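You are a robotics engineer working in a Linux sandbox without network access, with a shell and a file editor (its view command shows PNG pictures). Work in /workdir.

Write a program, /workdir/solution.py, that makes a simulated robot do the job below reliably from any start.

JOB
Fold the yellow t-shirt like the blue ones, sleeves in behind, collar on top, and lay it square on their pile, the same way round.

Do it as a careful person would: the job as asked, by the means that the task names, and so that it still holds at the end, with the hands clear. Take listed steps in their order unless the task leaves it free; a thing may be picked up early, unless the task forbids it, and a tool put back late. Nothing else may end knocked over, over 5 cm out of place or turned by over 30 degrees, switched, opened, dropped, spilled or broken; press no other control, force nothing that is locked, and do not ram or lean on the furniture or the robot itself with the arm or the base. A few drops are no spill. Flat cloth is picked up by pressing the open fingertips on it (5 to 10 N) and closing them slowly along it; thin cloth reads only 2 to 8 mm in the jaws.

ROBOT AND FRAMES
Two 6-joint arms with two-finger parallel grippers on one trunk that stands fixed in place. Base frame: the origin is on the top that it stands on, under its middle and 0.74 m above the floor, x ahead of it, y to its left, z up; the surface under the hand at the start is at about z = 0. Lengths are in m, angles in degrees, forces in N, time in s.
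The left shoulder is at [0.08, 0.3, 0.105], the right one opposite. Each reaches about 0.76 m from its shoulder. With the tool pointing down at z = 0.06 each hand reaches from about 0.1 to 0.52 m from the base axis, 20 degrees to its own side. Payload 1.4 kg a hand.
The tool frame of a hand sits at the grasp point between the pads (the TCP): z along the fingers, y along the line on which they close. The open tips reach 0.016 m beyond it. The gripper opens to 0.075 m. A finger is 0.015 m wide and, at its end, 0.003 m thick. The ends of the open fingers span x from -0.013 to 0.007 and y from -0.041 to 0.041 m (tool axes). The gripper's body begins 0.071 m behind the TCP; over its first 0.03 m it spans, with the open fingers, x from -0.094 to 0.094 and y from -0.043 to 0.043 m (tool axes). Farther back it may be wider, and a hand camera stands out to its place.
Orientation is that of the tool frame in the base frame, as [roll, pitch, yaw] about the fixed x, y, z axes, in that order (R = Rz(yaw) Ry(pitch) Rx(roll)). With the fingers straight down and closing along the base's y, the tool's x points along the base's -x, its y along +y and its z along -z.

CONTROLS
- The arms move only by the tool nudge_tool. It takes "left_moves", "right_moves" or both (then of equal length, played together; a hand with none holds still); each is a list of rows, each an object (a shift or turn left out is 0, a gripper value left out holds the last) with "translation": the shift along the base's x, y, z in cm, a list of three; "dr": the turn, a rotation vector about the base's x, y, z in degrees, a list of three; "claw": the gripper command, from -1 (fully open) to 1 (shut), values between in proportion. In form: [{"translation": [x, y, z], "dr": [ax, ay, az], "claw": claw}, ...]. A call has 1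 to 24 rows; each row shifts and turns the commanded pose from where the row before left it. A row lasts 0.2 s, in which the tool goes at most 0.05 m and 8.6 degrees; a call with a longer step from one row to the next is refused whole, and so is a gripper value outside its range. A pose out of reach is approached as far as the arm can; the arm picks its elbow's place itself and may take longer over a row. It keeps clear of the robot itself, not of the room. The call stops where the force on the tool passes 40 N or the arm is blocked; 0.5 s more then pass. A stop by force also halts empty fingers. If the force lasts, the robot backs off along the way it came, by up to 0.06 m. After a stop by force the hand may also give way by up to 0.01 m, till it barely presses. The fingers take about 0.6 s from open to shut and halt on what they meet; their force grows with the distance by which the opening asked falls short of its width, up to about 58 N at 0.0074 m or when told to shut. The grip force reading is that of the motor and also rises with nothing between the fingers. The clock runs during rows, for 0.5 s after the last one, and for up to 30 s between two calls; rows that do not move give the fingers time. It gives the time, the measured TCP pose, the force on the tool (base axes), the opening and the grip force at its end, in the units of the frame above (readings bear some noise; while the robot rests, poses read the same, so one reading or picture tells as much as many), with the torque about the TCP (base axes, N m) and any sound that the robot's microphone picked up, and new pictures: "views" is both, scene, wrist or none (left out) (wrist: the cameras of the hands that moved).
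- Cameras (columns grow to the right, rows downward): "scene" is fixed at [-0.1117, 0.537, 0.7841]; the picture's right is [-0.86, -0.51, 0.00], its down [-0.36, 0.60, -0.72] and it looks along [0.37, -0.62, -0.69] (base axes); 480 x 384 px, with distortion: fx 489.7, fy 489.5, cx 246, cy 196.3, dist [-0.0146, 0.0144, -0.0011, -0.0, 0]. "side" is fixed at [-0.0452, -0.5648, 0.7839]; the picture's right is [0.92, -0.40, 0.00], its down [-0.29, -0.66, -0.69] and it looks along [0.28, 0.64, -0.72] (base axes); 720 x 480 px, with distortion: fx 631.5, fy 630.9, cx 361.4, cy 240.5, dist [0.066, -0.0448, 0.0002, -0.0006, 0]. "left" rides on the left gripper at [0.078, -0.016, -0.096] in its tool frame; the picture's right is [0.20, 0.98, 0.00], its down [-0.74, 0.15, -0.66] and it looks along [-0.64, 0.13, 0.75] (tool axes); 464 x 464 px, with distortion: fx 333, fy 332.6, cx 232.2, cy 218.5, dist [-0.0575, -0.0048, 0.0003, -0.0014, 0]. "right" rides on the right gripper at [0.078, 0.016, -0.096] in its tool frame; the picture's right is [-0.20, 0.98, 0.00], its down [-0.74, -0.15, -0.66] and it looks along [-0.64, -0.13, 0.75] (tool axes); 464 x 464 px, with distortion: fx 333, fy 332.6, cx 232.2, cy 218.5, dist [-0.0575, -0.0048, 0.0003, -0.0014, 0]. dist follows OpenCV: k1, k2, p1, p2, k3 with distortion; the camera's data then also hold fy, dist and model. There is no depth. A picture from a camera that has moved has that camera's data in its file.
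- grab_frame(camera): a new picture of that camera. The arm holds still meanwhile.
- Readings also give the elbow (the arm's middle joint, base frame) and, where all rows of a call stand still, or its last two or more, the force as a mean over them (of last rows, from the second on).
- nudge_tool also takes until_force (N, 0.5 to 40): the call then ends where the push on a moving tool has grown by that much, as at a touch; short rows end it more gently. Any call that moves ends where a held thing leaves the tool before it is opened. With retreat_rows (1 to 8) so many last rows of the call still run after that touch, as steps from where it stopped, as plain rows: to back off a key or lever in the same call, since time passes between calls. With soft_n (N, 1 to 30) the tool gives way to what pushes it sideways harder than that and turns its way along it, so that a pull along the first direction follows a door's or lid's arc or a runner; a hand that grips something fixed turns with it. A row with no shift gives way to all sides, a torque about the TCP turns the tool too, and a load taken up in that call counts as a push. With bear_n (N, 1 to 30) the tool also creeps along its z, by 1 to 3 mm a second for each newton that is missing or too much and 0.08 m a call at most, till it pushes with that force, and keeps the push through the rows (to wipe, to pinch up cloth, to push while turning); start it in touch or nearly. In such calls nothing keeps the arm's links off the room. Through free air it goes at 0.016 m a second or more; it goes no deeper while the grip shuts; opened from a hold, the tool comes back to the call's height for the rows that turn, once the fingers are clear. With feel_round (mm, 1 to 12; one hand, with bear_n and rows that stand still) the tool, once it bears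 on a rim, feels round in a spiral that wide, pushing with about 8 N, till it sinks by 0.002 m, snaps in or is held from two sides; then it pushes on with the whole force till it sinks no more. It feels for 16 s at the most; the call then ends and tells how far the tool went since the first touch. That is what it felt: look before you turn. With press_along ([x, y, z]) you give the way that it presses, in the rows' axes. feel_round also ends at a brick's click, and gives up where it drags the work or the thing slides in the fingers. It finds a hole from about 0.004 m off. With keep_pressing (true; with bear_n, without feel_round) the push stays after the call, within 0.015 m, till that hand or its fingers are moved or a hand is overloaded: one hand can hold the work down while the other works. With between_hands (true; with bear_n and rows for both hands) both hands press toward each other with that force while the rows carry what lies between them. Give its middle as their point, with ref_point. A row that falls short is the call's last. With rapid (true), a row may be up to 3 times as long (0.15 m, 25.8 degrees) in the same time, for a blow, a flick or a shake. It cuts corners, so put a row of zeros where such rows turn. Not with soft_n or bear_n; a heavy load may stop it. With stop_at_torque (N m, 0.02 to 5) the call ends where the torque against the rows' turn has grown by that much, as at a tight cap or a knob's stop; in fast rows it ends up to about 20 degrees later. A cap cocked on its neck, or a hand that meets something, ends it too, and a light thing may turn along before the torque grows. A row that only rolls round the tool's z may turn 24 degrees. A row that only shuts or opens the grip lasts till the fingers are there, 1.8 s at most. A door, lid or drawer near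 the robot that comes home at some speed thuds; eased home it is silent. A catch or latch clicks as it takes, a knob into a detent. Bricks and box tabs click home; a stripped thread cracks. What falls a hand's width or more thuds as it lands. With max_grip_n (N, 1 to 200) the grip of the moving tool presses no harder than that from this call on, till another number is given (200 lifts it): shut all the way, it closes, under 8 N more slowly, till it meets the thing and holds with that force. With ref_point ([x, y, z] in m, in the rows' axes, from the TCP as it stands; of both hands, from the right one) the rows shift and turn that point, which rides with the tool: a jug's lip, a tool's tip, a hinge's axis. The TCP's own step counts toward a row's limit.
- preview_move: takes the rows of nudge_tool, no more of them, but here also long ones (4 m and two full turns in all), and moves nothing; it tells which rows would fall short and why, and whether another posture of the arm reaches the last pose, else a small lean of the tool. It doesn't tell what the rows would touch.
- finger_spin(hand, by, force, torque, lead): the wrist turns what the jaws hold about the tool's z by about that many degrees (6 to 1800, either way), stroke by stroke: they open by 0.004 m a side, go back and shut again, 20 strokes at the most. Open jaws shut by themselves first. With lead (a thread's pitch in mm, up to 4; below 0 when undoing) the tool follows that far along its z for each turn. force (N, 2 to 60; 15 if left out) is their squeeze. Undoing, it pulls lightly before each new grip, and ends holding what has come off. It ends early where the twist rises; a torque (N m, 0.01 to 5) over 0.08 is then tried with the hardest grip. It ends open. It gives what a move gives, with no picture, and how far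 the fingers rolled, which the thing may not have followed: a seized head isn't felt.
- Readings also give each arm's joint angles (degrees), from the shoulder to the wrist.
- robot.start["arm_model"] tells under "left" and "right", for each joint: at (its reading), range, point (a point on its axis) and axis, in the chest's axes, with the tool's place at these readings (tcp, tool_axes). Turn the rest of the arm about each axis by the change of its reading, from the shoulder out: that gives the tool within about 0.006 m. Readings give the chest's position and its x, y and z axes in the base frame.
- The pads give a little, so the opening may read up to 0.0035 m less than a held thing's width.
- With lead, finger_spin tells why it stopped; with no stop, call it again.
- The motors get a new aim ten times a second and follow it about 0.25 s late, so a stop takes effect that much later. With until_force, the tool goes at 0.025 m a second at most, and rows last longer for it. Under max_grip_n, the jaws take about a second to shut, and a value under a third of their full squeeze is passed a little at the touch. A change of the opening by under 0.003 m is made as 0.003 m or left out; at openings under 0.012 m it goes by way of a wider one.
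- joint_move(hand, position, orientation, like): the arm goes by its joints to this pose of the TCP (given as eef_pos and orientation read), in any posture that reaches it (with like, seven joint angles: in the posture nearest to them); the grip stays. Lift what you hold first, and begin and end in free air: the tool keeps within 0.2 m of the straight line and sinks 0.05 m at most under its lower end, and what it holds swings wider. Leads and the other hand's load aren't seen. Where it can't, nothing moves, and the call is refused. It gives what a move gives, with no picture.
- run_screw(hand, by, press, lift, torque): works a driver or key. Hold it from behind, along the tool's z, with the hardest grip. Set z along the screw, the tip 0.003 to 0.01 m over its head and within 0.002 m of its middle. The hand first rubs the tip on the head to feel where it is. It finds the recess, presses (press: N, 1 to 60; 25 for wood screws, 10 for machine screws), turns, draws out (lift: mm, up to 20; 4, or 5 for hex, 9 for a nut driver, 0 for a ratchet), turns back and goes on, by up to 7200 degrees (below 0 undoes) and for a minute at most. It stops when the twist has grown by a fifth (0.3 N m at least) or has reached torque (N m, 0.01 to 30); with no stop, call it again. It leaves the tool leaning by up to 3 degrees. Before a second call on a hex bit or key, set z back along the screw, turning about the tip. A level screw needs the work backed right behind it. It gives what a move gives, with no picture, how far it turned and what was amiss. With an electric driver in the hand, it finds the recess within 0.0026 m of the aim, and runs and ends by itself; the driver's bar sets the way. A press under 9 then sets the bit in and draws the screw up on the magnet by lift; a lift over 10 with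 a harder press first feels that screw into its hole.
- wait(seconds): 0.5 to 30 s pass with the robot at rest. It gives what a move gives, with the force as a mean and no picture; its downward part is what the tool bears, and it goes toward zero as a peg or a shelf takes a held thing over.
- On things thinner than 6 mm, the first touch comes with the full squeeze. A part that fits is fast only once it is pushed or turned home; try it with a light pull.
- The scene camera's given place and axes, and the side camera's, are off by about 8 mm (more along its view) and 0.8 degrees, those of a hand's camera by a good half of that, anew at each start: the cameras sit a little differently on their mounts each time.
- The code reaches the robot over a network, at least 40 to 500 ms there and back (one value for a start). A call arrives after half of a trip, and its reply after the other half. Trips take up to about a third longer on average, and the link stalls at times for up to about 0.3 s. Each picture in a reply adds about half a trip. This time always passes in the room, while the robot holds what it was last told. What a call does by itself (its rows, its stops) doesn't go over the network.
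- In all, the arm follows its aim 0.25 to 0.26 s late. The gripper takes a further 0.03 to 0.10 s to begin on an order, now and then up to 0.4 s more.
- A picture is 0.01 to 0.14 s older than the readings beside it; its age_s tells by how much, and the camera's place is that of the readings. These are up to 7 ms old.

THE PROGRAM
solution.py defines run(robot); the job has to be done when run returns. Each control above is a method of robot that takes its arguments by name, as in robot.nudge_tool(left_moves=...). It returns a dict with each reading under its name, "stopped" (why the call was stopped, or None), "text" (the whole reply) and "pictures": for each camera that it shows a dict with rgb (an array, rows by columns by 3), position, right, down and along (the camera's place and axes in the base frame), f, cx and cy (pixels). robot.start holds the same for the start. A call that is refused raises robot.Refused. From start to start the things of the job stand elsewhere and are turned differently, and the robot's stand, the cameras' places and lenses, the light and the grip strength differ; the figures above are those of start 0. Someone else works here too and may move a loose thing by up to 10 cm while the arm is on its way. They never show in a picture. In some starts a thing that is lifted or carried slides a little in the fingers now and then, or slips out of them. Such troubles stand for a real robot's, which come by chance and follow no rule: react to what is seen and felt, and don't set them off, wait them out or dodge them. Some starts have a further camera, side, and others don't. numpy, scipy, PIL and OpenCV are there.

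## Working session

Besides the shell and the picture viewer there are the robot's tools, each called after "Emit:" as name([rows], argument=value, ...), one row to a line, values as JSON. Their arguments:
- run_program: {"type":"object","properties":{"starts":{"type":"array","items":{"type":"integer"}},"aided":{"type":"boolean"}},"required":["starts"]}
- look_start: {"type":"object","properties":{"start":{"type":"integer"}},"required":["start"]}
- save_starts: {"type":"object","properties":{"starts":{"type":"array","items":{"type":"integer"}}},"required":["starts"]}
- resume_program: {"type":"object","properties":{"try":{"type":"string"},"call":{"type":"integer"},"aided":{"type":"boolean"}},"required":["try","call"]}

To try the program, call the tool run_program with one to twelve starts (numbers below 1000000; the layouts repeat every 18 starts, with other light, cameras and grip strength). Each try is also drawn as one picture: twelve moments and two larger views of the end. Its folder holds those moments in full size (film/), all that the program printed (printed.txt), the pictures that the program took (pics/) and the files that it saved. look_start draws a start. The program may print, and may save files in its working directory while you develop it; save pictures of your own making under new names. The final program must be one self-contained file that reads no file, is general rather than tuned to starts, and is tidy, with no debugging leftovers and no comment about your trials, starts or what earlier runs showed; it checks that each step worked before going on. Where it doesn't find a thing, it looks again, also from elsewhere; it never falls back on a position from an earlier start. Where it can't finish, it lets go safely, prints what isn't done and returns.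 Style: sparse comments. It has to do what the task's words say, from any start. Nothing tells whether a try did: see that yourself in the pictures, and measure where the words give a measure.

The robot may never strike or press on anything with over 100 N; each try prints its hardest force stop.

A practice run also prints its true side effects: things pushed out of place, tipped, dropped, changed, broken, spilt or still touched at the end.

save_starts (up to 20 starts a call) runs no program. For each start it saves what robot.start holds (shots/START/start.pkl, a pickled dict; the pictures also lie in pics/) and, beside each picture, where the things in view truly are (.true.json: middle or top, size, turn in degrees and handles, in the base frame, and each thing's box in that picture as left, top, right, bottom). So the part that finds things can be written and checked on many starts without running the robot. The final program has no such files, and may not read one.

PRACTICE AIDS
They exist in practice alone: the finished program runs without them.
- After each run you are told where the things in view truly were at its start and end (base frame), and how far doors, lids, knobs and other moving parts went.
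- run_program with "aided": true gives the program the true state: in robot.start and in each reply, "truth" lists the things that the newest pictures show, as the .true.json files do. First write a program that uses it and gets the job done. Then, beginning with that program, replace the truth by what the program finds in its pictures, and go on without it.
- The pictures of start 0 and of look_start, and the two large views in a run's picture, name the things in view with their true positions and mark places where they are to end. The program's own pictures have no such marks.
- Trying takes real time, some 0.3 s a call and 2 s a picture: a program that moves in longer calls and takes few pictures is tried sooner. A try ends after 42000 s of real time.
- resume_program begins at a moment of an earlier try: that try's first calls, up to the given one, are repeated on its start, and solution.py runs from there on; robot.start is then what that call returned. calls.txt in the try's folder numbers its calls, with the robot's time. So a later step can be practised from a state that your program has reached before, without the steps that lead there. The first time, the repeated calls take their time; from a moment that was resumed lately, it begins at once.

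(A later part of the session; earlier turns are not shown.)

```bash
cd /workdir; cat src/d_rig.py src/e_shirt.py
```

```text
# The robot. Postures are kept as true joint angles; the calibrated errors are taken off when commanding.

OPEN, SHUT = -1., 1.
BITE = .025


class Grasp:
    """A pinch at the cloth's edge, with one finger outside it and one on it."""

    def __init__(self, edge, inward):
        self.edge, self.inward, self.held = edge, inward, edge + BITE * inward


def rows_between(Q):
    """Shifts and turns of both hands from each posture to the next."""
    poses = [forward(h, Q[:, 6 * i:6 * i + 6]) for i, h in enumerate(HANDS)]
    return (np.array([np.diff(p, axis=0) for p, _, _ in poses]),
            np.array([Rot.from_matrix(R[1:] @ R[:-1].transpose(0, 2, 1)).as_rotvec(degrees=True) for _, R, _ in poses]))


def moves(Q, claws):
    return {h + '_moves': [dict(translation=(100 * d).tolist(), dr=w.tolist(), claw=float(np.clip(c, -1, 1)))
                           for d, w, c in zip(*rows)] for h, *rows in zip(HANDS, *rows_between(Q), np.transpose(claws))}


class Rig:
    def __init__(self, robot):
        self.robot, self.reply = robot, robot.start
        self.errors = {h: np.zeros(15) for h in HANDS}
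        self.claws = np.full(2, OPEN)
        self.pile, self.marks, self.adrift = None, None, False
        self.sync()
        self.lookouts = [self.overhead_postures(h) for h in HANDS]

    def offsets(self):
        return np.concatenate([JOINT_DOUBT * self.errors[h][:6] for h in HANDS])

    def readings(self):
        return np.concatenate([np.delete(self.reply[h + '_joint angles'], 2) for h in HANDS])

    def sync(self):
        self.commanded = self.readings()

    def posture(self):
        return self.commanded + self.offsets()

    def shift(self, h):
        return .004 * self.errors[h][6:9]

    def ground(self, p, spread=0.):
        """Height of what lies within `spread` of the places p, with a soft edge."""
        if self.pile is None:
            return 0 * p[..., 0]
        return Pile.HEIGHT * np.clip((spread + .008 - self.pile.outside(p)) / (.003 + .7 * spread), 0, 1)

    def hazard(self, edge, inward):
        """From 0 to 1 as the fingers of a pinch come near the pile's side or near other things."""
        gaps = np.array([self.pile.outside(edge + t * inward) for t in (-.014, .01, .031)])
        astride = np.minimum(hinge(.036 - gaps.min(0)), hinge(gaps[2] + .018)) / .012
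        return np.maximum(astride.clip(0, 1), lookup(self.clutter, edge))

    def reachable(self, Q):
        Q = np.vstack([self.commanded, Q - self.offsets()])
        Q = Q[np.unique(np.linspace(0, len(Q) - 1, 25).round().astype(int))]
        try:
            return 'short' not in self.robot.preview_move(**moves(Q, [self.claws] * 24))['text']
        except self.robot.Refused:
            return True

    def play(self, steps, views='none'):
        """Runs steps of (posture, claws, metres a row, least rows). False if the robot stopped on the way."""
        Q, claws = [self.commanded], [self.claws]
        for goal, grip, pace, count in steps:
            while True:
                part = np.linspace(Q[-1], goal - self.offsets(), count + 1)
                shifts, turns = rows_between(part)
                if dist(shifts, 0).max() <= pace and dist(turns, 0).max() <= 8.5:
                    break
                count += 1
            Q += list(part[1:])
            claws += list(np.linspace(claws[-1], claws[-1] if grip is None else grip, count + 1)[1:])
        for first in range(0, len(Q) - 1, 24):
            last = min(first + 24, len(Q) - 1)
            self.reply = self.robot.nudge_tool(views=views if last == len(Q) - 1 else 'none',
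                                               **moves(np.array(Q[first:last + 1]), claws[first + 1:last + 1]))
            self.commanded, self.claws = Q[last], claws[last]
            if self.reply['stopped'] or 'out of reach' in self.reply['text']:
                self.sync()
                self.adrift = True
                return False
        return True

    def route(self, goal, claws=None, margin=MARGIN):
        return [(q, claws, .049, 1) for q in transit(self.posture(), goal, self.ground, margin)]

    def pose_for_pictures(self, goal):
        return self.play(self.route(goal, [OPEN, OPEN]) + [(goal, None, .01, 2)], views='wrist')

    def let_go(self):
        """Opens both hands and lifts them clear."""
        self.play([(self.posture(), [OPEN, OPEN], .02, 1)])
        for _ in range(2):
            q = self.posture()
            keys = {h: np.array([key(at(p, max(p[2], .12)))]) for h, p in zip(HANDS, tips(q))}
            if self.play([(refine(q[None], keys, self.ground, .02, (q, None))[0][0], None, .025, 1)]):
                break

    def reset(self):
        """After a stop the commanded pose is in doubt, so it is set anew."""
        for i, h in enumerate(HANDS):
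            q = self.commanded[6 * i:6 * i + 6]
            p, R, _ = forward(h, q)
            try:
                self.reply = self.robot.joint_move(hand=h, position=p.tolist(), like=np.insert(q, 2, 0).tolist(),
                                                   orientation=Rot.from_matrix(R).as_euler('xyz', True).tolist())
            except self.robot.Refused:
                continue
        self.adrift = False

    def stops(self, h, grasp, path, sweep):
        """Places and jaw directions of one hand from above its pinch to above its release, and how firm each is."""
        z, (last, inward) = self.ground(grasp.held), path[-1]
        press = z - np.clip(.05 * dist(grasp.edge, foot(h)[:2]), .01, .02)
        a, b = (grasp.edge + t * grasp.inward for t in (.009, .021 if z else .014))
        out = at(-inward)
        last = at(last, max(last[2], *(self.ground(last + t * out, .02) + .008 for t in (-.02, .02, .06))))
        away = last + .04 * out + .002 * UP if sweep else last + .005 * out + .025 * UP
        pinch = [(at(a, z + .09), 0), (at(a, z + .028), 2), (at(a, press + .004), 2), (at(b, press), 2),
                 (at(b, z + .022), 0)]
        return ([(p, grasp.inward, firm) for p, firm in pinch] + [(*stop, 0) for stop in path[:-1]]
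                + [(last, inward, 1), (last + .004 * out, inward, 1), (away, inward, 0), (away + .09 * UP, inward, 0)])

    def postures(self, grasps, path, sweep=True, margin=MARGIN):
        """Postures for pinching the cloth, taking it along the path and letting go. None if the arms can't."""
        stops = {h: self.stops(h, g, [stop[h] for stop in path], sweep) for h, g in grasps.items()}
        places = np.array([[stop[0] - self.shift(h) for stop in stops[h]] for h in stops])
        towards = places[::-1] - places
        close = len(grasps) == 2 and dist(towards[0, 3], 0) < .18
        keys = {h: [key(p, *stop[1:], lean=.3 * unit(d) - UP if close else None)
                    for stop, p, d in zip(stops[h], places[i], towards[i])] for i, h in enumerate(stops)}
        fine = np.arange(5, 4 + len(path))
        Q, cost = solve(keys, self.ground, margin, fine, close)
        wanted, got = halved(places.transpose(1, 0, 2), fine), tips(Q)[:, [HANDS.index(h) for h in stops]]
        miss = dist(got, wanted).max(1)
        strain = abs(dist(got[:, 0], got[:, -1]) - dist(wanted[:, 0], wanted[:, -1]))[:-2].max()
        tilt = max(abs(forward(h, Q[3].reshape(2, 6)[HANDS.index(h)])[1][2, 1]) for h in grasps)
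        log('plan', {h: (g.edge, np.degrees(angle(g.inward)).round().item()) for h, g in grasps.items()}, 'margin', margin, 'cost %.0f clear %.3f 1 tilt %.2f jump %.0f' % (cost, clearance(between(Q)), tilt, abs(np.diff(Q, axis=0)).max()), 'miss %.3f at %d strain %.3f' % (miss.max(), miss.argmax(), strain))
        if (miss[[2, 3, -4]].max() < .007 and miss.max() < .04 and strain < (.012 if close else .025) and tilt < .13
                and clearance(between(Q)) > 0):
            return Q
        return None

    def plan(self, grasps, path, sweep):
        """Postures that the robot agrees to, and the margin that it takes for that."""
        for margin in (MARGIN, .018, .026):
            Q = self.postures(grasps, path, sweep, margin)
            if Q is None:
                break
            if self.reachable(np.vstack([transit(self.posture(), Q[0], self.ground, margin), Q[1:]])):
                return Q, margin
        return None

    def handle(self, hands, Q, margin, pace=.04, turn_back=False):
        """Carries out a plan. Gives the hands that kept their hold to the end, or None if a pinch caught nothing."""
        ready, shut = ([c if h in hands else OPEN for h in HANDS] for c in (-.2, SHUT))
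        pinched = (self.play(self.route(Q[0], ready, margin) + [(Q[1], None, .04, 1)], views='wrist')
                   and self.play([(Q[2], None, .015, 1), (Q[3], shut, .01, 5), (Q[3] + .05 * (Q[4] - Q[3]), None, .01, 2),
                                  (Q[4], None, .02, 1)], views='wrist'))
        if not pinched or self.holding(hands) != hands:
            log('MISSED')
            self.let_go()
            return None
        steps = [(q, None, pace, 1) for q in Q[5:-4]]
        steps += [(Q[-4], None, .02, 2), (Q[-3], ready, .01, 3), (Q[-2], None, .014, 1), (Q[-1], None, .04, 1)]
        if self.play(steps):
            return hands
        log('LOST')
        kept = self.holding(hands)
        done = dist(tips(Q[5:-3]), tips(self.posture())).sum(-1).argmin()
        self.claws = np.where([h in kept for h in HANDS], SHUT, OPEN)
        back = [(q, None, pace, 1) for q in Q[done + 4:3:-1]]
        if not self.play(back if turn_back else steps[done + 1:]) or turn_back:
            self.let_go()
        return kept if kept != hands else ()

    def holding(self, hands):
        return tuple(h for h in hands if .0008 < self.reply[h + '_opening'] < .02)

    def view(self, name):
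        if name not in self.reply['pictures']:
            self.reply = self.robot.grab_frame(camera=name)
        view = View(name, self.reply)
        view.eye, view.axes = view.corrected(np.zeros(6), self.errors[name])
        if self.marks:
            register(view, self.marks, self.errors[name])
        return view

    def overhead_postures(self, h):
        """Postures in which the hand's camera looks down from high up, with that camera's place and axes."""
        Q = np.array([(a, b, c, 80, d, e) for a, (b, c), d, e in product(
            range(-50, 61, 10), ((-38, 86), (-26, 82), (-12, 76), (3, 66), (17, 50)), range(42, 139, 8),
            (-108, -75, 75, 108))])
        view = View(h, self.robot.start)
        p0, R0, _ = forward(h, view.joints)
        p, R, joints = forward(h, Q)
        eyes, axes = p + R @ ((view.eye - p0) @ R0), view.axes @ R0 @ R.transpose(0, 2, 1)
        body = balls(p, R, joints)
        good = (eyes[:, 2] > .42) & (axes[:, 2, 2] < -.8) & (gaps_to_body(body).min(-1) > .03)
        return Q[good], eyes[good], axes[good], body[good], view

    def best_lookout(self, points, earlier):
        """The pair of overhead postures that adds most to what has been seen of the points."""
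        ranked, now = [], self.posture().reshape(2, 6)
        counts = sum(lookup(v.overhead()[1], points) for v in earlier) + np.zeros(len(points))
        for (Q, eyes, axes, body, view), q in zip(self.lookouts, now):
            d = at(points) - eyes[:, None]
            X = d @ axes.transpose(0, 2, 1)
            uv = (X[..., :2] / X[..., 2:].clip(.05) * view.lens[0] + view.lens[2:]).astype(int).clip(0, 463)
            free = np.pad(cv2.erode(view.open, np.ones((21, 21), np.uint8))[10:-10, 10:-10], 10)
            shown = free[uv[..., 1], uv[..., 0]] * (-unit(d)[..., 2])
            effort = abs(Q - q).max(-1) / 5000 + sum(hinge(.1 - dist(eyes, v.eye)) for v in earlier)
            top = np.argsort(effort - (shown / (1 + counts)).mean(-1))[:90]
            ranked.append((Q[top], shown[top], body[top], effort[top]))
        (Qa, a, body_a, effort_a), (Qb, b, body_b, effort_b) = ranked
        worth = (1 - np.exp(-1.5 * (counts + a[:, None] + b))).mean(-1) - effort_a[:, None] - effort_b
        worth -= gaps_between(body_a[:, None], body_b).min(-1) < .05
        i, j = np.unravel_index(worth.argmax(), worth.shape)
        return np.r_[Qa[i], Qb[j]]

    def look(self, region, earlier=()):
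        """Two pictures from above that show as much as they can of the region."""
        stride = max(1, int(np.sqrt(region.sum() / 500)))
        points = GRID[::stride, ::stride][region[::stride, ::stride]]
        for _ in range(3):
            if self.pose_for_pictures(self.best_lookout(points, earlier)):
                break
        views = [self.view(h) for h in HANDS]
        if self.adrift:
            self.reset()
        return views

    def survey(self):
        """Calibrates the arms and cameras, and finds the table and the pile."""
        views = [View(name, self.robot.start) for name in self.robot.start['pictures']]
        region = (dist(GRID, (.25, 0)) < .45) & (GRID[..., 0] > .06) & (GRID[..., 0] < .62)
        above = self.look(region)
        above += self.look(region, above)
        for y, jaws in ((.17, (1, .3)), (.2, (-.7, 1))):
            Q, _ = solve({h: [key((.27, y * s, .2), (jaws[0], jaws[1] * s), lean=(0, .35 * s, -1))]
                          for h, s in SIDE.items()}, self.ground, MARGIN)
            self.pose_for_pictures(Q[0])
            views += [self.view(h) for h in HANDS]
        self.errors = calibrate(views + above)
        self.marks = [np.concatenate(part) for part in zip(*map(landmarks, above))]
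        self.table = table_top(views + above)
        self.clutter = morph(clutter(views + above), cv2.MORPH_DILATE, .03)
        for _ in range(4):
            pile = Pile(above, self.table)
            if pile.whole:
                self.pile = pile
                return above
            above += self.look(morph(pile.mask, cv2.MORPH_DILATE, .12) if pile.mask.any() else self.table, above)
        raise Unfinished('the pile of blue t-shirts was not found')


# The t-shirt. Its own coordinates run across from the middle and up from the hem.

HALF = np.array([(.143, 0), (.143, .215), (.185, .205), (.228, .285), (.125, .348), (.048, .383), (0, .372)])
OUTLINE = np.vstack([HALF, HALF[-2::-1] * (-1, 1)])
BODY = np.delete(OUTLINE, [2, 3, 9, 10], 0)
CENTRE = np.array([0, .19])
HEM_CORNER, CUFF, PRINT = HALF[0], HALF[3], np.array([0, .232])
POINTS = {(name, s): (HALF[i] * (s, 1), unit(inward) * (s, 1)) for s in (1, -1) for name, i, inward in (
    ('hem', 0, (-1, 1)), ('cuff', 3, (-7, -2)), ('shoulder', 4, (-1, -2)), ('neck', 5, (0, -1)))}
SHEET = np.array([.33, 0])


def along(polygon, step):
    ends = np.vstack([polygon, polygon[:1]])
    run = np.r_[0, np.cumsum(dist(ends[1:], ends[:-1]))]
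    return np.stack([np.interp(np.arange(0, run[-1], step), run, c) for c in ends.T], -1)


def rim(mask):
    contours = cv2.findContours(mask.astype(np.uint8), cv2.RETR_EXTERNAL, cv2.CHAIN_APPROX_NONE)[0]
    return ORIGIN + CELL * max(contours, key=len)[:, 0, ::-1]


def rotated(p, a):
    c, s = np.cos(a), np.sin(a)
    return np.stack([c * p[..., 0] - s * p[..., 1], s * p[..., 0] + c * p[..., 1]], -1)


def mirrored(p, on, normal):
    return p - 2 * ((p - on) @ normal) * normal


IN_SHIRT, IN_BODY = (depth_in(fill(polygon - CENTRE + SHEET)) for polygon in (OUTLINE, BODY))
STITCHES = np.vstack([along(OUTLINE, .03), OUTLINE]) - CENTRE
BULKS = GRID[::20, ::20][IN_SHIRT[::20, ::20] > 0] - SHEET
SURE = np.where(lookup(IN_BODY, STITCHES + SHEET) > -.015, 1, .5)


def cover(p, normal, offset):
    """How far inside the cloth from the other side of a fold a point of the t-shirt lies."""
    p = p - CENTRE
    return lookup(IN_SHIRT, p - 2 * (p @ normal - offset) * normal + SHEET)


def exposure(p, normal, offset):
    return .02 if abs((p - CENTRE) @ normal - offset) < .03 else -cover(p, normal, offset)


class Shape:
    """What the cameras show of the t-shirt from above, and how each point of its rim could be pinched."""

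    def __init__(self, rig, views, height=None):
        maps = [Colours(v, height or rig.ground(GRID) + .005) for v in views]
        self.seen = sum(m.seen for m in maps)
        votes = sum((m.yellow > .22) & m.seen for m in maps)
        against = sum((m.yellow <= .22) & (m.light > 3.1) & m.seen for m in maps)
        mask = (votes > 0) & (against <= self.seen // 4) & morph(rig.table, cv2.MORPH_DILATE, .1)
        mask = largest(morph(morph(mask, cv2.MORPH_OPEN, .002), cv2.MORPH_CLOSE, .004))
        self.mask = ndimage.binary_fill_holes(mask)
        self.points, self.depth = GRID[self.mask], depth_in(self.mask)
        self.area = len(self.points) * CELL ** 2
        self.hidden = (self.seen == 0) & (self.depth > -.01)
        red = sum((m.red > .5) & (m.light > 2.8) & m.seen for m in maps) > .3 * self.seen
        self.print = GRID[morph(red & (self.depth > .002), cv2.MORPH_OPEN, .002)]
        blue = (sum((m.blue > 0) & m.seen for m in maps) > .3 * self.seen) & (rig.pile.outside(GRID) > .02)
        self.printed = len(self.print) > 25 or morph(blue & (self.depth > .01), cv2.MORPH_OPEN, .002).sum() > 15
        plain = [m.seen & (self.depth > .012) & (m.yellow > .22) for m in maps]
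        shading = sum(abs(blur(m.light, 1.5, k) - blur(m.light, 6, k)) * k for m, k in zip(maps, plain))
        self.wrinkles = shading.sum() / (np.sum(plain) + 1)
        if self.area:
            self.rim, self.middle = rim(self.mask), self.points.mean(0)
            soft = blur(self.mask, 10)
            self.bluntness = lookup(soft, self.rim)
            self.inward = unit(lookup(np.stack(np.gradient(soft), -1), self.rim))
            self.risk, self.deeper = .1 * rig.hazard(self.rim, self.inward), 0.

    def shun(self, places):
        for p in places:
            self.risk += .03 * (dist(self.rim, p) < .025)

    def grasp(self, cost, bias=0.):
        """The pinch at the point of the rim that costs least."""
        i = (cost + self.risk).argmin()
        inward = unit(self.inward[i] + bias)
        return Grasp(self.rim[i] + self.deeper * inward, inward)

    def grasp_tip(self, near, out, within=.04, bias=0.):
        """The pinch near a place at the point that stands out farthest in a direction."""
        return self.grasp(2 * hinge(dist(self.rim, near) - within) - (self.rim - near) @ out, bias)


class Lie:
    """The t-shirt's outline, shrunk by wrinkles and with at most one fold, fitted to a shape."""

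    def __init__(self, shape, anchors=()):
        self.shape, rng = shape, np.random.default_rng(0)
        self.edge = shape.rim[np.linspace(0, len(shape.rim) - 1, 56).astype(int)]
        self.anchors = list(anchors) + ([(PRINT, shape.print.mean(0))] if len(shape.print) > 25 else [])
        turns = np.radians(range(0, 360, 12))
        X = np.array([(0, 0, a, b, d, .97, .97) for a, b, d in product(turns, turns, (0, .03, .06, .09, .12, .16))]
                     + [(0, 0, a, 0, .3, s, s) for a in turns for s in (.88, .97)])
        seeds = []
        for x in X[np.argsort(self.misfit(X, .03))[:600]]:
            if all(abs(wrap(x[2] - x[3] - s[2] + s[3])) > .4 or abs(x[4] - s[4]) > .05 for s in seeds):
                seeds.append(x)
        X = np.array(seeds[:24])
        for spread in .88 ** np.arange(28):
            trials = X[:, None] + spread * rng.normal(size=(len(X), 60, 7)) * (.012, .012, .12, .15, .018, .025, .025)
            trials[:, 0] = X
            cost = self.misfit(trials, .015 + .015 * spread)
            X = trials[np.arange(len(X)), cost.argmin(1)][np.argsort(cost.min(1))[:max(4, int(34 * spread))]]
        self.error = self.misfit(X[0], .015)
        self.origin, self.turn, self.normal, self.offset, self.size = (a[0] for a in self.unpack(X[0]))
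        self.flap = ((BULKS * self.size) @ self.normal > self.offset).mean()
        self.unfolded = self.flap < .12
        self.offset = .3 if self.unfolded else self.offset
        self.known = self.error < .012 + .1 * hinge(shape.area - .07) and shape.area > .056
        v = heading(self.turn + np.pi / 2)
        self.frame = upright(self.origin - v * CENTRE[1] * self.size[1], v)

    def unpack(self, X):
        X = X[..., None, :]
        normal, offset, turn, size = heading(X[..., 3]), X[..., 4], X[..., 2] - X[..., 3], X[..., 5:]
        beyond = dot(BULKS, normal) - offset
        alone = 1 - .5 * (lookup(IN_SHIRT, BULKS - 2 * beyond[..., None] * normal + SHEET) > 0)
        middle = ((BULKS - 2 * hinge(beyond)[..., None] * normal) * alone[..., None]).sum(-2) / alone.sum(-1)[..., None]
        return self.shape.middle + X[..., :2] - rotated(middle[..., None, :], turn), turn, normal, offset, size

    def misfit(self, X, scale):
        origin, turn, normal, offset, size = self.unpack(X)

        def laid(p):
            p = p * size
            return origin + rotated(p - 2 * hinge(dot(p, normal) - offset)[..., None] * normal, turn)

        def loss(e):
            return np.log1p((e / scale) ** 2).mean(-1)

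        p = rotated(self.edge - origin, -turn)
        room = offset - dot(p, normal)
        both = p / size + SHEET, (p + 2 * room[..., None] * normal) / size + SHEET
        shirt, body = (np.minimum(room, np.maximum(*(lookup(f, q) for q in both))) for f in (IN_SHIRT, IN_BODY))
        total = loss(np.maximum(hinge(-shirt) + .5 * hinge(shirt), body)) + loss(.11 * (size[..., 0, :] - 1))
        total += loss(hinge(-lookup(self.shape.depth, laid(STITCHES))) * SURE)
        if self.anchors:
            own, places = np.moveaxis(self.anchors, 1, 0)
            total += .15 * np.minimum(*(loss(hinge(dist(laid(own * (s, 1) - CENTRE), places) - .03)) for s in (1, -1)))
        return scale * np.sqrt(total)

    def place(self, p):
        p = (p - CENTRE) * self.size
        return self.origin + rotated(p - 2 * hinge(p @ self.normal - self.offset)[..., None] * self.normal, self.turn)

    def roughness(self):
        """Under 1 if the t-shirt lies flat enough to be folded."""
        return max(self.error / .0085, self.flap / .07, self.shape.wrinkles / .038, (.118 - self.shape.area) / .012,
                   (1 - self.size.min()) / .06)

    def face(self):
        """1 if the main part lies front up, -1 if front down, 0 if that can't be told."""
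        beyond = (PRINT - CENTRE) @ self.normal - self.offset
        if abs(beyond) < .03 or not self.shape.printed and cover(PRINT, self.normal, self.offset) > -.015:
            return 0
        return (1 if self.shape.printed else -1) * (1 if beyond < 0 else -1)

    def grasp(self, name):
        """A grasp at a named point, the point of the t-shirt that it holds and the doubt of that; None if not free."""
        own, inward = POINTS[name]
        place = self.place(own)
        grasp = self.shape.grasp_tip(place, unit(place - self.place(own + .01 * inward)))
        off, held = dist(grasp.edge, place), own + BITE * inward
        if off > .06 or exposure(own + .015 * inward, self.normal, self.offset) < .01:
            return None
        slip = rotated(grasp.held - self.place(held), -self.turn)
        if (held - CENTRE) @ self.normal > self.offset:
            slip = mirrored(slip, 0, self.normal)
        slip = slip - inward * min(slip @ inward, 0)
        return grasp, held + (.9 if self.unfolded else .5) * slip, (300 if self.unfolded else 100) * hinge(off - .015)


class Box:
    """The rectangle that folded cloth fills, with a frame on the middle of the edge opposite the collar."""

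    def __init__(self, shape, way):
        self.shape = shape
        self.middle, self.way, self.size = fit_box(shape.points, way)
        self.frame = upright(self.middle - self.way * self.size[1] / 2, self.way)
        self.filled = shape.area / self.size.prod()
        self.jut = (abs(upright(self.middle, self.way).own(shape.rim)) - self.size / 2).max()

    def roughness(self, size):
        """Under 1 if the cloth fills a rectangle of about this size with nothing sticking out."""
        return max(*abs(self.size - size) / .024, (1 - self.filled) / .11, self.jut / .015)

    def grasps(self, apart):
        """Two pinches side by side on the lower edge."""
        u, v = self.frame.own(self.shape.points).T
        return [Grasp(self.frame((x, v[abs(u - x) < .008].min(initial=.03) + self.shape.deeper)), self.way)
                for x in (apart / 2, -apart / 2)]
```

```bash
cd /workdir; cat src/f_job.py
```

```text
# The job: spread the t-shirt face down, fold in both sides, fold the hem up, turn it over onto the pile.

FOLDS = .08, .089
PACKET = np.array([.178, .196])
PAIR = .132


class Untidy(Exception):
    """The cloth doesn't lie as the next step needs it, so it has to be spread anew."""


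def lay_frames():
    """Every way to lay a held edge down: its middle, its direction from right to left, and the way the cloth trails."""
    x, y, a, s = (g.ravel() for g in np.meshgrid(np.arange(.06, .6, .02), np.arange(-.44, .45, .02),
                                                 np.radians(np.arange(-30, 211, 10)), (1, -1)))
    return Frame(np.c_[x, y], heading(a), s[:, None] * across(heading(a)))


def best_frames(frames, cost, within):
    """The cheapest frames, each clearly apart from those before it."""
    limit, cost = cost.min() + within, cost.copy()
    for _ in range(5):
        i = cost.argmin()
        if cost[i] < limit:
            yield i
        cost[dist(frames.origin, frames.origin[i]) + .25 * dist(frames.v, frames.v[i]) < .08] = np.inf


def nearby(origin, v, reach, turn):
    """Frames shifted and turned a little from this one, and how far each has moved."""
    x, y, a = (g.ravel() for g in np.meshgrid(*(np.linspace(-d, d, n) for d, n in ((reach, 31), (reach, 31), (turn, 21)))))
    return upright(origin + np.c_[x, y], rotated(v, a)), dist(np.c_[x, y, .15 * a], 0)


def lattice(width, first, last):
    return list(product(np.linspace(-.5, .5, 5) * width, np.linspace(first, last, 7)))


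def side_fold(s):
    """A point of the line on which one side is folded in, and that line's outward normal."""
    return np.array([s * FOLDS[0], 0]), unit((s * .365, FOLDS[0] - FOLDS[1]))


def swing(start, end):
    """How far the line from the right hand to the left one turns without the arms crossing."""
    return wrap(angle(end) - np.pi / 2) - wrap(angle(start) - np.pi / 2)


def assignments(grasps, *later):
    """The ways to share the grasps among the hands, the easiest first."""
    stations = [([g.held for g in grasps], [g.inward for g in grasps]), *later]
    costs = {hands: sum(holding_cost(hands, *s) for s in stations)
             + sum(dist(g.held, foot(h)[:2]) for h, g in zip(hands, grasps)) for hands in choices(len(grasps))}
    return [{h: grasps[hands.index(h)] for h in HANDS if h in hands}
            for hands in sorted(costs, key=costs.get) if costs[hands] < min(costs.values()) + 20]


class Job:
    def __init__(self, robot):
        self.rig = Rig(robot)
        self.shape, self.kept, self.place = None, None, np.array([.3, 0])
        self.anchors, self.released, self.shunned = [], [], []
        self.moves = self.misses = self.drapes = 0

    def observe(self, radius=.28, height=None):
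        rig = self.rig
        views = rig.look(dist(GRID, self.place) < radius)
        for _ in range(6):
            shape = Shape(rig, views, height)
            if shape.area < .01:
                region = rig.table
            elif len(views) == 2:
                region = shape.depth > -.04
            elif shape.hidden.sum() > 25 and len(views) < 8:
                region = morph(shape.hidden, cv2.MORPH_DILATE, .025)
            else:
                break
            views += rig.look(region, views)
        else:
            raise Unfinished('the yellow t-shirt was not found')
        self.shape, self.place = shape, shape.middle
        shape.deeper = .008 * min(self.misses, 2)
        shape.shun(self.shunned)
        self.follow_pile(views)
        note(self, views, shape)

    def follow_pile(self, views):
        """Measures the pile anew; if it is partly hidden, only where it shows to have been moved."""
        pile, seen = self.rig.pile, Pile(views, self.rig.table, self.rig.pile.way)
        if seen.whole and abs(seen.size - pile.size).max() < .02 and seen.outside(self.shape.rim).min() > .004:
            pile.middle, pile.way = seen.middle, seen.way
            log('PILE', seen.middle, seen.way, seen.size)
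        elif (seen.mask & (abs(pile.outside(GRID) - .07) < .05)).sum() * CELL ** 2 > .001:
            bare = (self.shape.seen > 0) & ~morph(seen.mask | self.shape.mask, cv2.MORPH_DILATE, .006)
            field, (frames, moved) = blur(1. * seen.mask - bare, 3), nearby(pile.middle, pile.way, .12, .5)
            points = pile.size * list(product(np.linspace(-.47, .47, 12), repeat=2))
            best = (np.mean([lookup(field, frames(p)) for p in points], 0) - .3 * moved).argmax()
            log('PILE MOVED', pile.middle, frames.origin[best], pile.way, frames.v[best])
            pile.middle, pile.way = frames.origin[best], frames.v[best]

    def act(self, options, sweep=True, **style):
        """Carries out the first option of (grasps, path) that the arms can reach, if there is one."""
        for grasps, path in options:
            plan = self.rig.plan(grasps, path, sweep)
            if plan:
                break
        else:
            return False
        if self.moves >= MOST_MOVES:
            raise Unfinished('the t-shirt could not be folded neatly and stacked')
        self.moves += 1
        self.kept = self.rig.handle(tuple(grasps), *plan, **style)
        if self.kept is None:
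            self.misses += 1
            self.shunned += [g.edge for g in grasps.values()] * (self.misses > 2)
        else:
            self.misses, self.shunned = 0, []
            self.released = [path[-1][h][0][:2] for h in self.kept]
        return True

    # Choosing the place on the table.

    def floor(self, frame, points):
        """How unfit the table is under these points."""
        rig = self.rig
        field = blur(600 * hinge(.01 - depth_in(rig.table)) + 25 * rig.ground(GRID, .015) / Pile.HEIGHT
                     + 40 * (TO_STAND < 0) + 150 * rig.clutter, 4)
        return np.mean([lookup(field, frame(p)) for p in points], 0)

    def folding_cost(self, shirt):
        """How hard it is to fold a t-shirt that lies in this frame and to bring it to the pile."""
        cost = 3 * self.floor(shirt, lattice(.2, -.03, .4)) + self.floor(
            shirt, [p * (s, 1) for s in (1, -1) for p in (*HALF[:5], np.array([.143, .1]), np.array([.17, .28]))])
        for s in (1, -1):
            ends = [POINTS[name, s][0] - (s * BITE, 0) for name in ('hem', 'cuff')]
            cost = cost + easiest(([shirt(p) for p in ends], [shirt.u] * 2),
                                  ([shirt(mirrored(p, *side_fold(s))) for p in ends], [shirt.u] * 2))
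            cost = cost + sum(np.clip((.08 - self.rig.pile.outside(shirt(p))) / .01, 0, 5) for p in ends)
        pairs = [[shirt((s * PAIR / 2, v)) for s in (1, -1)] for v in (.01, .34, .19)]
        cost = cost + easiest(*((pair, [shirt.v] * 2) for pair in pairs[:2]))
        return cost + np.min([self.carrying_cost(hands, pairs[2], shirt.v, True) for hands in choices(2)], 0).clip(0, 60)

    def carrying_cost(self, hands, places, way, flip):
        pile = self.rig.pile
        ends, above = ([upright(pile.middle, pile.way)((s * PAIR / 2 * (-1 if flip else 1), v)) for s in (1, -1)]
                       for v in (-.085, .14))
        landing = {c: sum(holding_cost(c, p, [pile.way] * 2) for p in (ends, above)) / 3 for c in choices(2)}
        cost = holding_cost(hands, places, [way] * 2) + landing[hands] - min(landing.values())
        turn = swing(*((a - b) * SIDE[hands[0]] for a, b in (places, ends)))
        cost = cost + turn ** 2 + (hinge(abs(turn) - 2.4) / .13) ** 2
        return cost + sum(wrist_turn(h, a, way, b, turn) for h, a, b in zip(hands, places, ends))

    def laying_cost(self, frames, grasps, span, length):
        jaws = [frames.direction((-SIDE[h] * span, .4)) for h in grasps]
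        ends = [frames((SIDE[h] * span / 2, 0)) for h in grasps]
        cost = sum(holding_cost(tuple(grasps), [p - t * unit(d) for p, d in zip(ends, jaws)], jaws) for t in (0, .04)) / 2
        starts = [p + (length + .05) * frames.v for p in ends]
        for h, p in zip(grasps, starts):
            r = dist(p, foot(h)[:2])
            cost += (hinge(r - .58) / .03) ** 2 + (hinge(.24 - r) / .03) ** 2 + (hinge(.07 - p[:, 0]) / .03) ** 2
        if len(grasps) == 2:
            cost += crossing_cost(*starts) + .3 * swing(grasps['left'].held - grasps['right'].held, frames.u) ** 2
        return cost

    # Spreading.

    def laying_path(self, grasps, span, length, frame):
        """Lifts the cloth till it hangs free, then draws it down onto the table."""
        two = len(grasps) == 2
        middle = np.mean([g.held for g in grasps.values()], 0)
        half = (grasps['left'].held - grasps['right'].held) / 2 if two else 0 * frame.u
        turn = swing(half, frame.u) * two
        start, top, path = frame((0, length + .05)), length + .03, []

        def add(m, z, t):
            arm = heading(angle(half) + turn * t) * (dist(half, 0) * (1 - t) + span / 2 * t)
            path.append({})
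            for h, g in grasps.items():
                goal = frame.direction((-.7 * SIDE[h] * two, 1))
                twist = turn + wrap(angle(goal) - angle(g.inward) - turn, np.pi)
                jaws, p = rotated(g.inward, twist * t), m + SIDE[h] * arm
                path[-1][h] = at(p, max(z, self.rig.ground(p, .03) + .01)), jaws * np.sign(jaws @ goal if z < .02 else 1)

        for t in np.linspace(0, 1, 6)[1:]:
            add(middle + (start - middle) * t ** 1.5, .05 + (top - .05) * min(1, 1.25 * t), t)
        for t in np.linspace(0, 1, 6)[1:]:
            add(start + (frame((0, .045)) - start) * t, top + (.035 - top) * t, 1)
        add(frame.origin, .01, 1)
        return path

    def lay(self, grasps, span, length, frame):
        """Lays the cloth down in this frame, if the arms can reach."""
        if not self.act([(grasps, self.laying_path(grasps, span, length, frame))]):
            return False
        if self.kept:
            self.place = frame((0, length / 2))
        if self.kept is not None:
            self.drapes = self.drapes + 1 if len(grasps) == len(self.kept) == 1 else 0
        return True

    def lay_out(self, grasps, span, length):
        """Lays the cloth where both hands can get at its corners."""
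        frames = lay_frames()
        cost = self.floor(frames, lattice(max(.17, .85 * span), .01, length))
        cost += 1.5 * dist(frames((0, length / 2)), (.27, 0))
        pairs = [[(s * (span / 2 + .02), 0), (s * .115, .275)] for s in (1, -1)] if span else [[(0, 0), (0, length)]]
        for pair in pairs:
            cost += easiest(([frames(p) for p in pair], [None] * 2))
            cost += sum(np.clip((.07 - self.rig.pile.outside(frames(p))) / .01, 0, 4) for p in pair) / len(pairs)
        log('LAY', 'span %.3f cost %.1f' % (span, cost.min()))
        return any(self.lay(hands, span, length, frames[i]) for hands in assignments(grasps)
                   for i in best_frames(frames, cost + self.laying_cost(frames, hands, span, length), 25))

    def pinching_cost(self, found):
        grasps = [g for g, _, _ in found]
        return easiest(([g.held for g in grasps], [g.inward for g in grasps])) + sum(
            doubt + 15 * self.rig.hazard(g.edge, g.inward) + 3 * any(dist(g.edge, p) < .06 for p in self.released)
            + 10 * any(dist(g.edge, p) < .03 for p in self.shunned) for g, _, doubt in found)

    def hang_by_side(self, lie, insistence):
        """Hangs the t-shirt from one side's hem corner and cuff, and lays it down, face down if it can."""
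        frames, plans = lay_frames(), []
        for s in (1, -1):
            found = [lie.grasp((name, s)) for name in ('hem', 'cuff')]
            if not all(found):
                continue
            (first, hem, _), (second, cuff, _) = found
            for awkward, grasps in zip((0, 12), assignments([first, second])):
                line = unit(cuff - hem) * (1 if grasps['left'] is second else -1)
                own = Frame((hem + cuff) / 2, line, across(line) * np.sign(across(line) @ (CENTRE - hem)))
                shirts = Frame(frames(own.own(np.zeros(2))), *(frames.direction(d) for d in np.c_[own.u, own.v]))
                cost = self.laying_cost(frames, grasps, dist(hem, cuff), .41) + self.folding_cost(shirts) + awkward
                cost += self.pinching_cost(found) + insistence * (dot(across(shirts.u), shirts.v) * lie.face() > 0)
                plans += [(cost[i], grasps, hem, cuff, frames[i], shirts[i]) for i in best_frames(frames, cost, 60)]
        for cost, grasps, hem, cuff, frame, shirt in sorted(plans, key=lambda plan: plan[0])[:8]:
            log('SIDE LAY cost %.1f span %.3f face' % (cost, dist(hem, cuff)), lie.face(), hem, cuff, 'then', -np.sign(across(shirt.u) @ shirt.v) * lie.face() * -1)
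            if cost < 160 and self.can_stack(shirt) and self.lay(grasps, dist(hem, cuff), .41, frame):
                if self.kept == HANDS:
                    self.anchors = [(p, shirt(p)) for p in (hem, cuff)]
                return True
        return False

    def hang_by_pair(self, lie):
        """Hangs the t-shirt from two known points, such that one side's hem corner and cuff come to lie free."""
        options = []
        for found in combinations([g for g in map(lie.grasp, POINTS) if g], 2):
            (first, a, _), (second, b, _) = found
            normal = across(unit(b - a))
            free = max(min(exposure(POINTS[name, s][0], normal, (a - CENTRE) @ normal) for name in ('hem', 'cuff'))
                       for s in (1, -1))
            cost = self.pinching_cost(found) + 12 * all(
                any(dist(g.edge, p) < .05 for p in self.released) for g in (first, second))
            if dist(a, b) > .22 and free > .012 and cost < 25:
                length = abs((OUTLINE - a) @ normal).max()
                options.append((cost - 100 * min(free, .05), [first, second], min(dist(a, b), .425), length))
        log('PAIR', len(options))
        return any(self.lay_out(*option[1:]) for option in sorted(options, key=lambda o: o[0])[:2])

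    def hang_by_tips(self):
        """The end that hangs lowest is a corner, and what hangs lowest from a corner is the one opposite."""
        shape, released = self.shape, self.released
        cost = .3 * shape.bluntness + .004 * np.minimum(*(reach_cost(h, shape.rim) for h in HANDS))
        if len(released) == 1:
            ends = [shape.grasp(cost + s * dist(shape.rim, released[0])) for s in (1, -1)]
            length = dist(ends[0].edge, ends[1].edge)
            log('TIPS', 'length %.3f' % length)
            if length > (.35 if self.drapes > 1 else .395) and self.pinching_cost([(g, 0, 0) for g in ends]) < 30:
                if self.lay_out(ends, min(length - .008, .425), .27):
                    return
            if self.drapes < 3:
                cost = cost - dist(shape.rim, released[0])
            else:
                released, self.drapes = [g.edge for g in ends], 0
        if len(released) == 2:
            aside = abs((shape.rim - released[0]) @ across(unit(released[1] - released[0])))
            cost = cost - aside + sum(hinge(.12 - dist(shape.rim, p)) for p in released)
        for _ in range(6):
            grasp = shape.grasp(cost)
            if self.lay_out([grasp], 0, .44):
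                return
            cost = cost + (dist(shape.rim, grasp.edge) < .05)
        raise Unfinished('the yellow t-shirt is out of reach')

    def spread(self):
        """Works on till the t-shirt lies flat and face down, and gives its frame."""
        lays, smooth = 0, False
        while True:
            lie, self.anchors = Lie(self.shape, self.anchors), []
            log('LIE area %.3f error %.1f flap %.2f wrinkles %.0f rough %.2f size' % (self.shape.area, 1000 * lie.error, lie.flap, 1000 * self.shape.wrinkles, lie.roughness()), lie.size, 'print', len(self.shape.print), 'face', lie.face())
            if lie.face() < 0 and lie.unfolded and lie.roughness() < 1 + .15 * hinge(lays - 1):
                log('FOLDING COST', self.folding_cost(lie.frame))
                if self.folding_cost(lie.frame) < 110 + 20 * lays and self.can_stack(lie.frame):
                    return lie
            if lie.known and lays < 5 and self.hang_by_side(lie, 80 if lie.roughness() < 1.3 else 20 + 15 * lays):
                lays += self.kept is not None
            elif not (lie.known and lays < 5 and self.hang_by_pair(lie)):
                self.hang_by_tips()
                lays = min(lays, 2)
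            self.observe()

    # Folding.

    def folding_path(self, grasps, on, normal, height):
        """Takes the grasped points over a line, to their mirror images."""
        path = []
        for t in np.linspace(0, 1, 7)[1:]:
            path.append({})
            for h, g in grasps.items():
                d, goal = (g.held - on) @ normal, mirrored(g.inward, 0, normal)
                p, jaws = g.held - 2 * t * d * normal, rotated(g.inward, t * wrap(angle(goal) - angle(g.inward), np.pi))
                z = max(self.rig.ground(g.held) * (1 - t), self.rig.ground(p, .02)) + height + .9 * d * np.sin(np.pi * t)
                path[-1][h] = at(p, z), jaws * np.sign(jaws @ goal if t == 1 else 1)
        return path

    def fold_over(self, grasps, on, normal, height):
        ends = [mirrored(g.held, on, normal) for g in grasps], [mirrored(g.inward, 0, normal) for g in grasps]
        options = ((hands, self.folding_path(hands, on, normal, height)) for hands in assignments(grasps, ends))
        if not self.act(options, pace=.025):
            raise Untidy('a fold is out of reach')

    def follow(self, shirt, kept):
        """The t-shirt's frame, shifted so that a part of its rim that wasn't handled lies on the rim again."""
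        frames, moved = nearby(shirt(CENTRE), shirt.v, .04, .15)
        misfit = np.mean([np.log1p((lookup(self.shape.depth, frames(p - CENTRE)) / .006) ** 2) for p in kept], 0)
        best = (misfit + 4 * moved).argmin()
        log('FOLLOW', shirt.own(frames.origin[best]) - CENTRE, 'turn %.2f misfit %.2f' % (frames.v[best] @ shirt.u, misfit[best]))
        if misfit[best] > 1.2:
            raise Untidy('the t-shirt has shifted')
        return upright(frames[best](-CENTRE), frames.v[best])

    def fold_side(self, shirt, size, s, height):
        for tries in range(4):
            on, normal = side_fold(s)
            on, normal = shirt(on), shirt.direction(normal)
            tips = [self.shape.grasp_tip(shirt(POINTS[name, s][0] * size), shirt.direction(out), .055, -.6 * normal)
                    for name, out in (('hem', (s * .75, -.66)), ('cuff', (s * .96, .27)))]
            tips = [g for g in tips if (g.edge - on) @ normal > (.035 if tries else .02)]
            if not tips:
                return shirt
            if tries == 3:
                raise Untidy('a side does not stay folded')
            rim = shirt.own(self.shape.rim[::5])
            log('FOLD SIDE', s, [shirt.own(g.edge) for g in tips])
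            self.fold_over(tips, on, normal, height)
            self.observe(.26, .008)
            shirt = self.follow(shirt, rim[s * rim[:, 0] < .05])

    def fold_in_half(self, way):
        for _ in range(4):
            box = Box(self.shape, way)
            log('BOX', box.size, 'filled %.2f jut %.3f wrinkles %.0f' % (box.filled, box.jut, 1000 * self.shape.wrinkles))
            if box.size[1] < .3:
                return box
            if box.roughness((.17, box.size[1].clip(.36, .38))) > 1.6:
                break
            log('HALF')
            self.fold_over(box.grasps(PAIR - .004), box.frame((0, box.size[1] - .21)), -box.way, .02)
            self.place = box.frame((0, .26))
            self.observe(.22, .014)
        raise Untidy('the sides are not folded straight')

    def fold(self, lie):
        shirt = lie.frame
        first = min((1, -1), key=lambda s: min((dist(shirt((s * .15, .15)), p) for p in self.released), default=0))
        shirt = self.fold_side(shirt, lie.size, first, .011)
        shirt = self.fold_side(shirt, lie.size, -first, .018)
        return self.fold_in_half(shirt.v)

    # Stacking.

    def carrying_path(self, grasps, packet, length, flip):
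        """Peels the folded edge up till the cloth hangs free, then draws it down onto the pile, collar last to land."""
        way, top, hang = self.rig.pile.way, Pile.HEIGHT, length - BITE
        target = upright(self.rig.pile.middle - way * (length / 2 + BITE - .014), way)
        held = np.array([g.held for g in grasps.values()])
        ends = np.array([target(packet.own(p) * (-1 if flip else 1, 1)) for p in held])
        turn, middle, end = swing(held[0] - held[1], ends[0] - ends[1]), held.mean(0), ends.mean(0)
        lifted, start, z = middle + .8 * hang * packet.v, end + (hang + .06) * way, self.rig.ground(middle) + .02
        high = top + hang + .035
        stops = [(middle + (lifted - middle) * t ** 1.3, z + (high - z) * t, 0) for t in (.25, .5, .75, 1)]
        stops += [(lifted + (start - lifted) * t, high, t) for t in np.linspace(0, 1, 6)[1:]]
        stops += [(start + (end + .05 * way - start) * t, high + (top + .045 - high) * t, 1) for t in (.33, .67, 1)]
        path = [{h: (at(m + rotated(p - middle, turn * t), z), rotated(packet.v, turn * t)) for h, p in zip(grasps, held)}
                for m, z, t in stops]
        return path + [{h: (at(p, top + .016), way) for h, p in zip(grasps, ends)}]

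    def carrying_options(self, grasps, packet, length, flip):
        for hands in sorted(choices(2), key=lambda c: self.carrying_cost(c, [g.held for g in grasps], packet.v, flip)):
            shared = {h: grasps[hands.index(h)] for h in HANDS}
            yield shared, self.carrying_path(shared, packet, length, flip)

    def can_stack(self, shirt):
        """Whether the t-shirt could be brought to the pile after being folded where it lies in this frame."""
        packet = upright(shirt((0, .175)), shirt.v)
        grasps = [Grasp(packet((s * .07, 0)), shirt.v) for s in (1, -1)]
        return any(self.rig.postures(*option) is not None
                   for option in self.carrying_options(grasps, packet, PACKET[1], True))

    def carry(self, box):
        grasps = box.grasps(np.clip(box.size[0] - .036, PAIR, .15))
        log('CARRY', not self.shape.printed)
        if not self.act(self.carrying_options(grasps, box.frame, box.size[1], not self.shape.printed), VARIANT['sweep'],
                        pace=.025, turn_back=True):
            raise Untidy('the pile is out of reach from here')
        return self.kept == HANDS

    def misplacement(self, box):
        """Under 1 if the folded cloth lies square on the pile."""
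        pile = self.rig.pile
        offset = abs(upright(pile.middle, pile.way).own(box.middle)) + abs(box.size - PACKET) / 2
        return max(offset.max() / .021, abs(wrap(angle(box.way) - angle(pile.way))) / .15)

    def stack(self, box):
        rig = self.rig
        for _ in range(4):
            if box.roughness(PACKET) > 1.5:
                break
            on_pile = rig.pile.outside(box.middle) < 0
            if not on_pile:
                region = rig.pile.outside(GRID) < .05
                views = rig.look(region)
                self.follow_pile(views + rig.look(region, views))
            carried = self.carry(box)
            self.place = rig.pile.middle if carried else box.middle
            self.observe(.2, .014 + Pile.HEIGHT * (carried or on_pile))
            box = Box(self.shape, rig.pile.way if carried else box.way)
            log('ON PILE', upright(rig.pile.middle, rig.pile.way).own(box.middle), box.size, 'turn %.0f filled %.2f jut %.3f wrinkles %.0f' % (np.degrees(wrap(angle(box.way) - angle(rig.pile.way))), box.filled, box.jut, 1000 * self.shape.wrinkles), 'rough %.2f mis %.2f' % (box.roughness(PACKET), self.misplacement(box)), 'print', len(self.shape.print) and box.frame.own(self.shape.print.mean(0)))
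            if self.shape.printed and max(box.roughness(PACKET), self.misplacement(box)) < 1 and good_enough(self):
                return
        raise Untidy('the folded t-shirt is not neat')

    def work(self):
        shape = Shape(self.rig, self.rig.survey())
        self.place = shape.middle if shape.area else self.place
        self.observe(.2)
        while True:
            try:
                return self.stack(self.fold(self.spread()))
            except Untidy as why:
                log('UNTIDY', why)
                if self.moves > MOST_MOVES - 8:
                    raise Unfinished(why)
                self.released, self.drapes = [], 0
                self.observe(.22)
```

```bash
cd /workdir; cat dev/x5.py dev/devlog.py mk2.sh dev/fk.sh dev/ops.sh; ls dev; ls runs | tail -40
```

```text
MOST_MOVES = 40
CAP = 165 * 60
VARIANT = dict(sweep=START // 18 % 2, carries=0)


def good_enough(job):
    VARIANT['carries'] += 1
    return VARIANT['carries'] > 1 or time.time() - T0 > CAP - 900 or 'f_start' in os.getcwd()


def note(job, views, shape):
    job.count = getattr(job, 'count', -1) + 1
    t = true_shirt(job.rig)
    log('NOTE', job.count, 'views', len(views), 'hidden', shape.hidden.sum(), 'cpu %.0f' % time.process_time(), t and (t['lies_open'], t['top_z']))
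    dump('step%d' % job.count, job.rig, views, anchors=job.anchors, released=job.released, centre=shape.middle, clutter=np.packbits(job.rig.clutter), all=job.rig.reply.get('truth'))
    if job.rig.pile.outside(shape.middle) < -.03:
        VARIANT['sweep'] ^= 1


def timed(act):
    def call(job, *a, **kw):
        if time.time() - T0 > CAP + 1500 * (job.shape.area < .095 and getattr(job, 'folding', 0)):
            raise Unfinished('time')
        return act(job, *a, **kw)
    return call


def marked(f, value):
    def call(job, *a):
        job.folding = value
        return f(job, *a)
    return call


Job.act, Job.fold, Job.spread = timed(Job.act), marked(Job.fold, 1), marked(Job.spread, 0)


def run(robot):
    job = Job(Spy(robot))
    try:
        job.work()
        print('done', job.moves)
    except Unfinished as why:
        print(why)
    except Exception:
        import traceback
        log(traceback.format_exc())
        print(traceback.format_exc()[-300:])


import os, pickle, time
LOG = open('log.txt', 'w', buffering=1)
START = int(os.getcwd().split('start')[-1].split('_')[0]) if 'start' in os.getcwd() else 0
np.set_printoptions(suppress=True, linewidth=190, precision=3)
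T0 = time.time()


def log(*a):
    print(*a, file=LOG)


def true_shirt(rig):
    return next((t for t in rig.reply.get('truth', []) if 'yellow' in t['name']), None)


def dump(name, rig, views, **more):
    vs = [dict(v.__dict__, rgb=cv2.imencode('.png', v.rgb)[1], open=np.packbits(v.open)) for v in views]
    pickle.dump(dict(views=vs, truth=true_shirt(rig), errors=rig.errors, table=np.packbits(rig.table), commanded=rig.commanded,
                     pile=rig.pile and (rig.pile.middle, rig.pile.way, rig.pile.size), **more), open(name + '.pkl', 'wb'))


class Spy:
    def __init__(s, robot):
        s.robot, s.start, s.Refused = robot, robot.start, robot.Refused

    def __getattr__(s, name):
        def call(**kw):
            t = time.time()
            if name == 'nudge_tool' and kw.get('views') == 'none' and any(r['claw'] > .9 for h in HANDS for r in kw.get(h + '_moves', [])):
                kw['views'] = 'scene'
            r = getattr(s.robot, name)(**kw)
            if name == 'preview_move' and 'every' not in r['text']:
                log('  PREVIEW', r['text'][:230])
            if name == 'joint_move':
                log('  JOINT MOVE', np.array(kw['position']), r[kw['hand'] + '_eef_pos'], r['clock'])
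            if name == 'nudge_tool':
                log('  %4.0f +%3.0fs t=%.1f n=%d' % (t - T0, time.time() - t, r['clock'], len(kw.get('left_moves') or kw.get('right_moves'))),
                    *['%s %s F%s op %.4f %.0f' % (h[0], np.array(r[h + '_eef_pos']), np.round(r[h + '_wrist_force']).astype(int), r[h + '_opening'], r[h + '_grip_force']) for h in HANDS],
                    r['stopped'] or '', *[l[:200] for l in r['text'].split('\n') if 'reach' in l or 'sound' in l])
            return r
        return call
#!/bin/sh
cd /workdir; if [ $# -gt 0 ]; then cat src/[a-y]*.py dev/devlog.py "$@" > solution.py; else cat src/*.py > solution.py; fi; python3 -m py_compile solution.py
#!/bin/sh
cd /workdir; echo "$@" | tr ' ' '\n' | OMP_NUM_THREADS=1 OPENBLAS_NUM_THREADS=1 xargs -P2 -I{} sh -c 'python3 dev/fake3.py {} $MISS 2>&1 | tail -6 | tr "\n" " "; echo "ops $(grep -c ^NOTE /tmp/f_start{}/log.txt)"'
#!/bin/sh
r=$1; shift
for s in "$@"; do f=/workdir/runs/${r}_start$s/log.txt; [ $r = f ] && f=/tmp/f_start$s/log.txt; echo "== $s"; awk '/^NOTE/{printf "| %s: ",$2} /^LIE/{printf "a%s e%s r%s f%s ",substr($3,3),$5,$11,$NF} /^(SIDE|PAIR|TIPS|HALF|CARRY|MISSED|LOST)/{printf "%s ",$1} /^FOLD SIDE/{printf "FOLD "} /^(UNTIDY|ON PILE|BOX|PILE MOVED)/{printf "%s ",$0} /^LAY/{if($3>0)printf "span%s ",$3} /PREVIEW/{printf "pv "} /^plan/{n++} /^NOTE/{if(n>1)printf "(plans %d) ",n; n=0} END{print ""}' $f | tr -d '[]'; done
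arms.py
c1.py
c10.py
c11.py
c12.py
c13.py
c14.py
c15.py
c16.py
c17.py
c18.py
c19.py
c2.py
c20.py
c21.py
c22.py
c23.py
c24.py
c25.py
c26.py
c27.py
c28.py
c29.py
c3.py
c30.py
c31.py
c32.py
c33.py
c34.py
c35.py
c36.py
c37.py
c38.py
c39.py
c4.py
c40.py
c41.py
c42.py
c43.py
c44.py
c45.py
c46.py
c5.py
c6.py
c7.py
c8.py
c9.py
cl.py
devlog.py
e1.py
e2.py
e3.py
e4.py
fake.py
fake2.py
fake3.py
fit.py
fk.sh
kin.py
ld.py
lib.py
mont.py
ops.sh
pin.py
s1.py
s2.py
s3.py
s4.py
s5.py
sheet.py
src011
t.py
use.py
vs.py
x1.py
x2.py
x3.py
x4.py
x5.py
011_start136
011_start16
011_start24
011_start49
011_start57
011_start66
011_start77
011_start90
012_start0
012_start1
012_start10
012_start11
012_start2
012_start3
012_start4
012_start5
012_start6
012_start7
012_start8
012_start9
013_start12
013_start13
013_start14
013_start15
013_start16
013_start17
014_start8
015_start14
016_start180
016_start182
016_start185
016_start188
016_start193
016_start196
016_start199
016_start202
016_start205
016_start208
016_start212
016_start215
```

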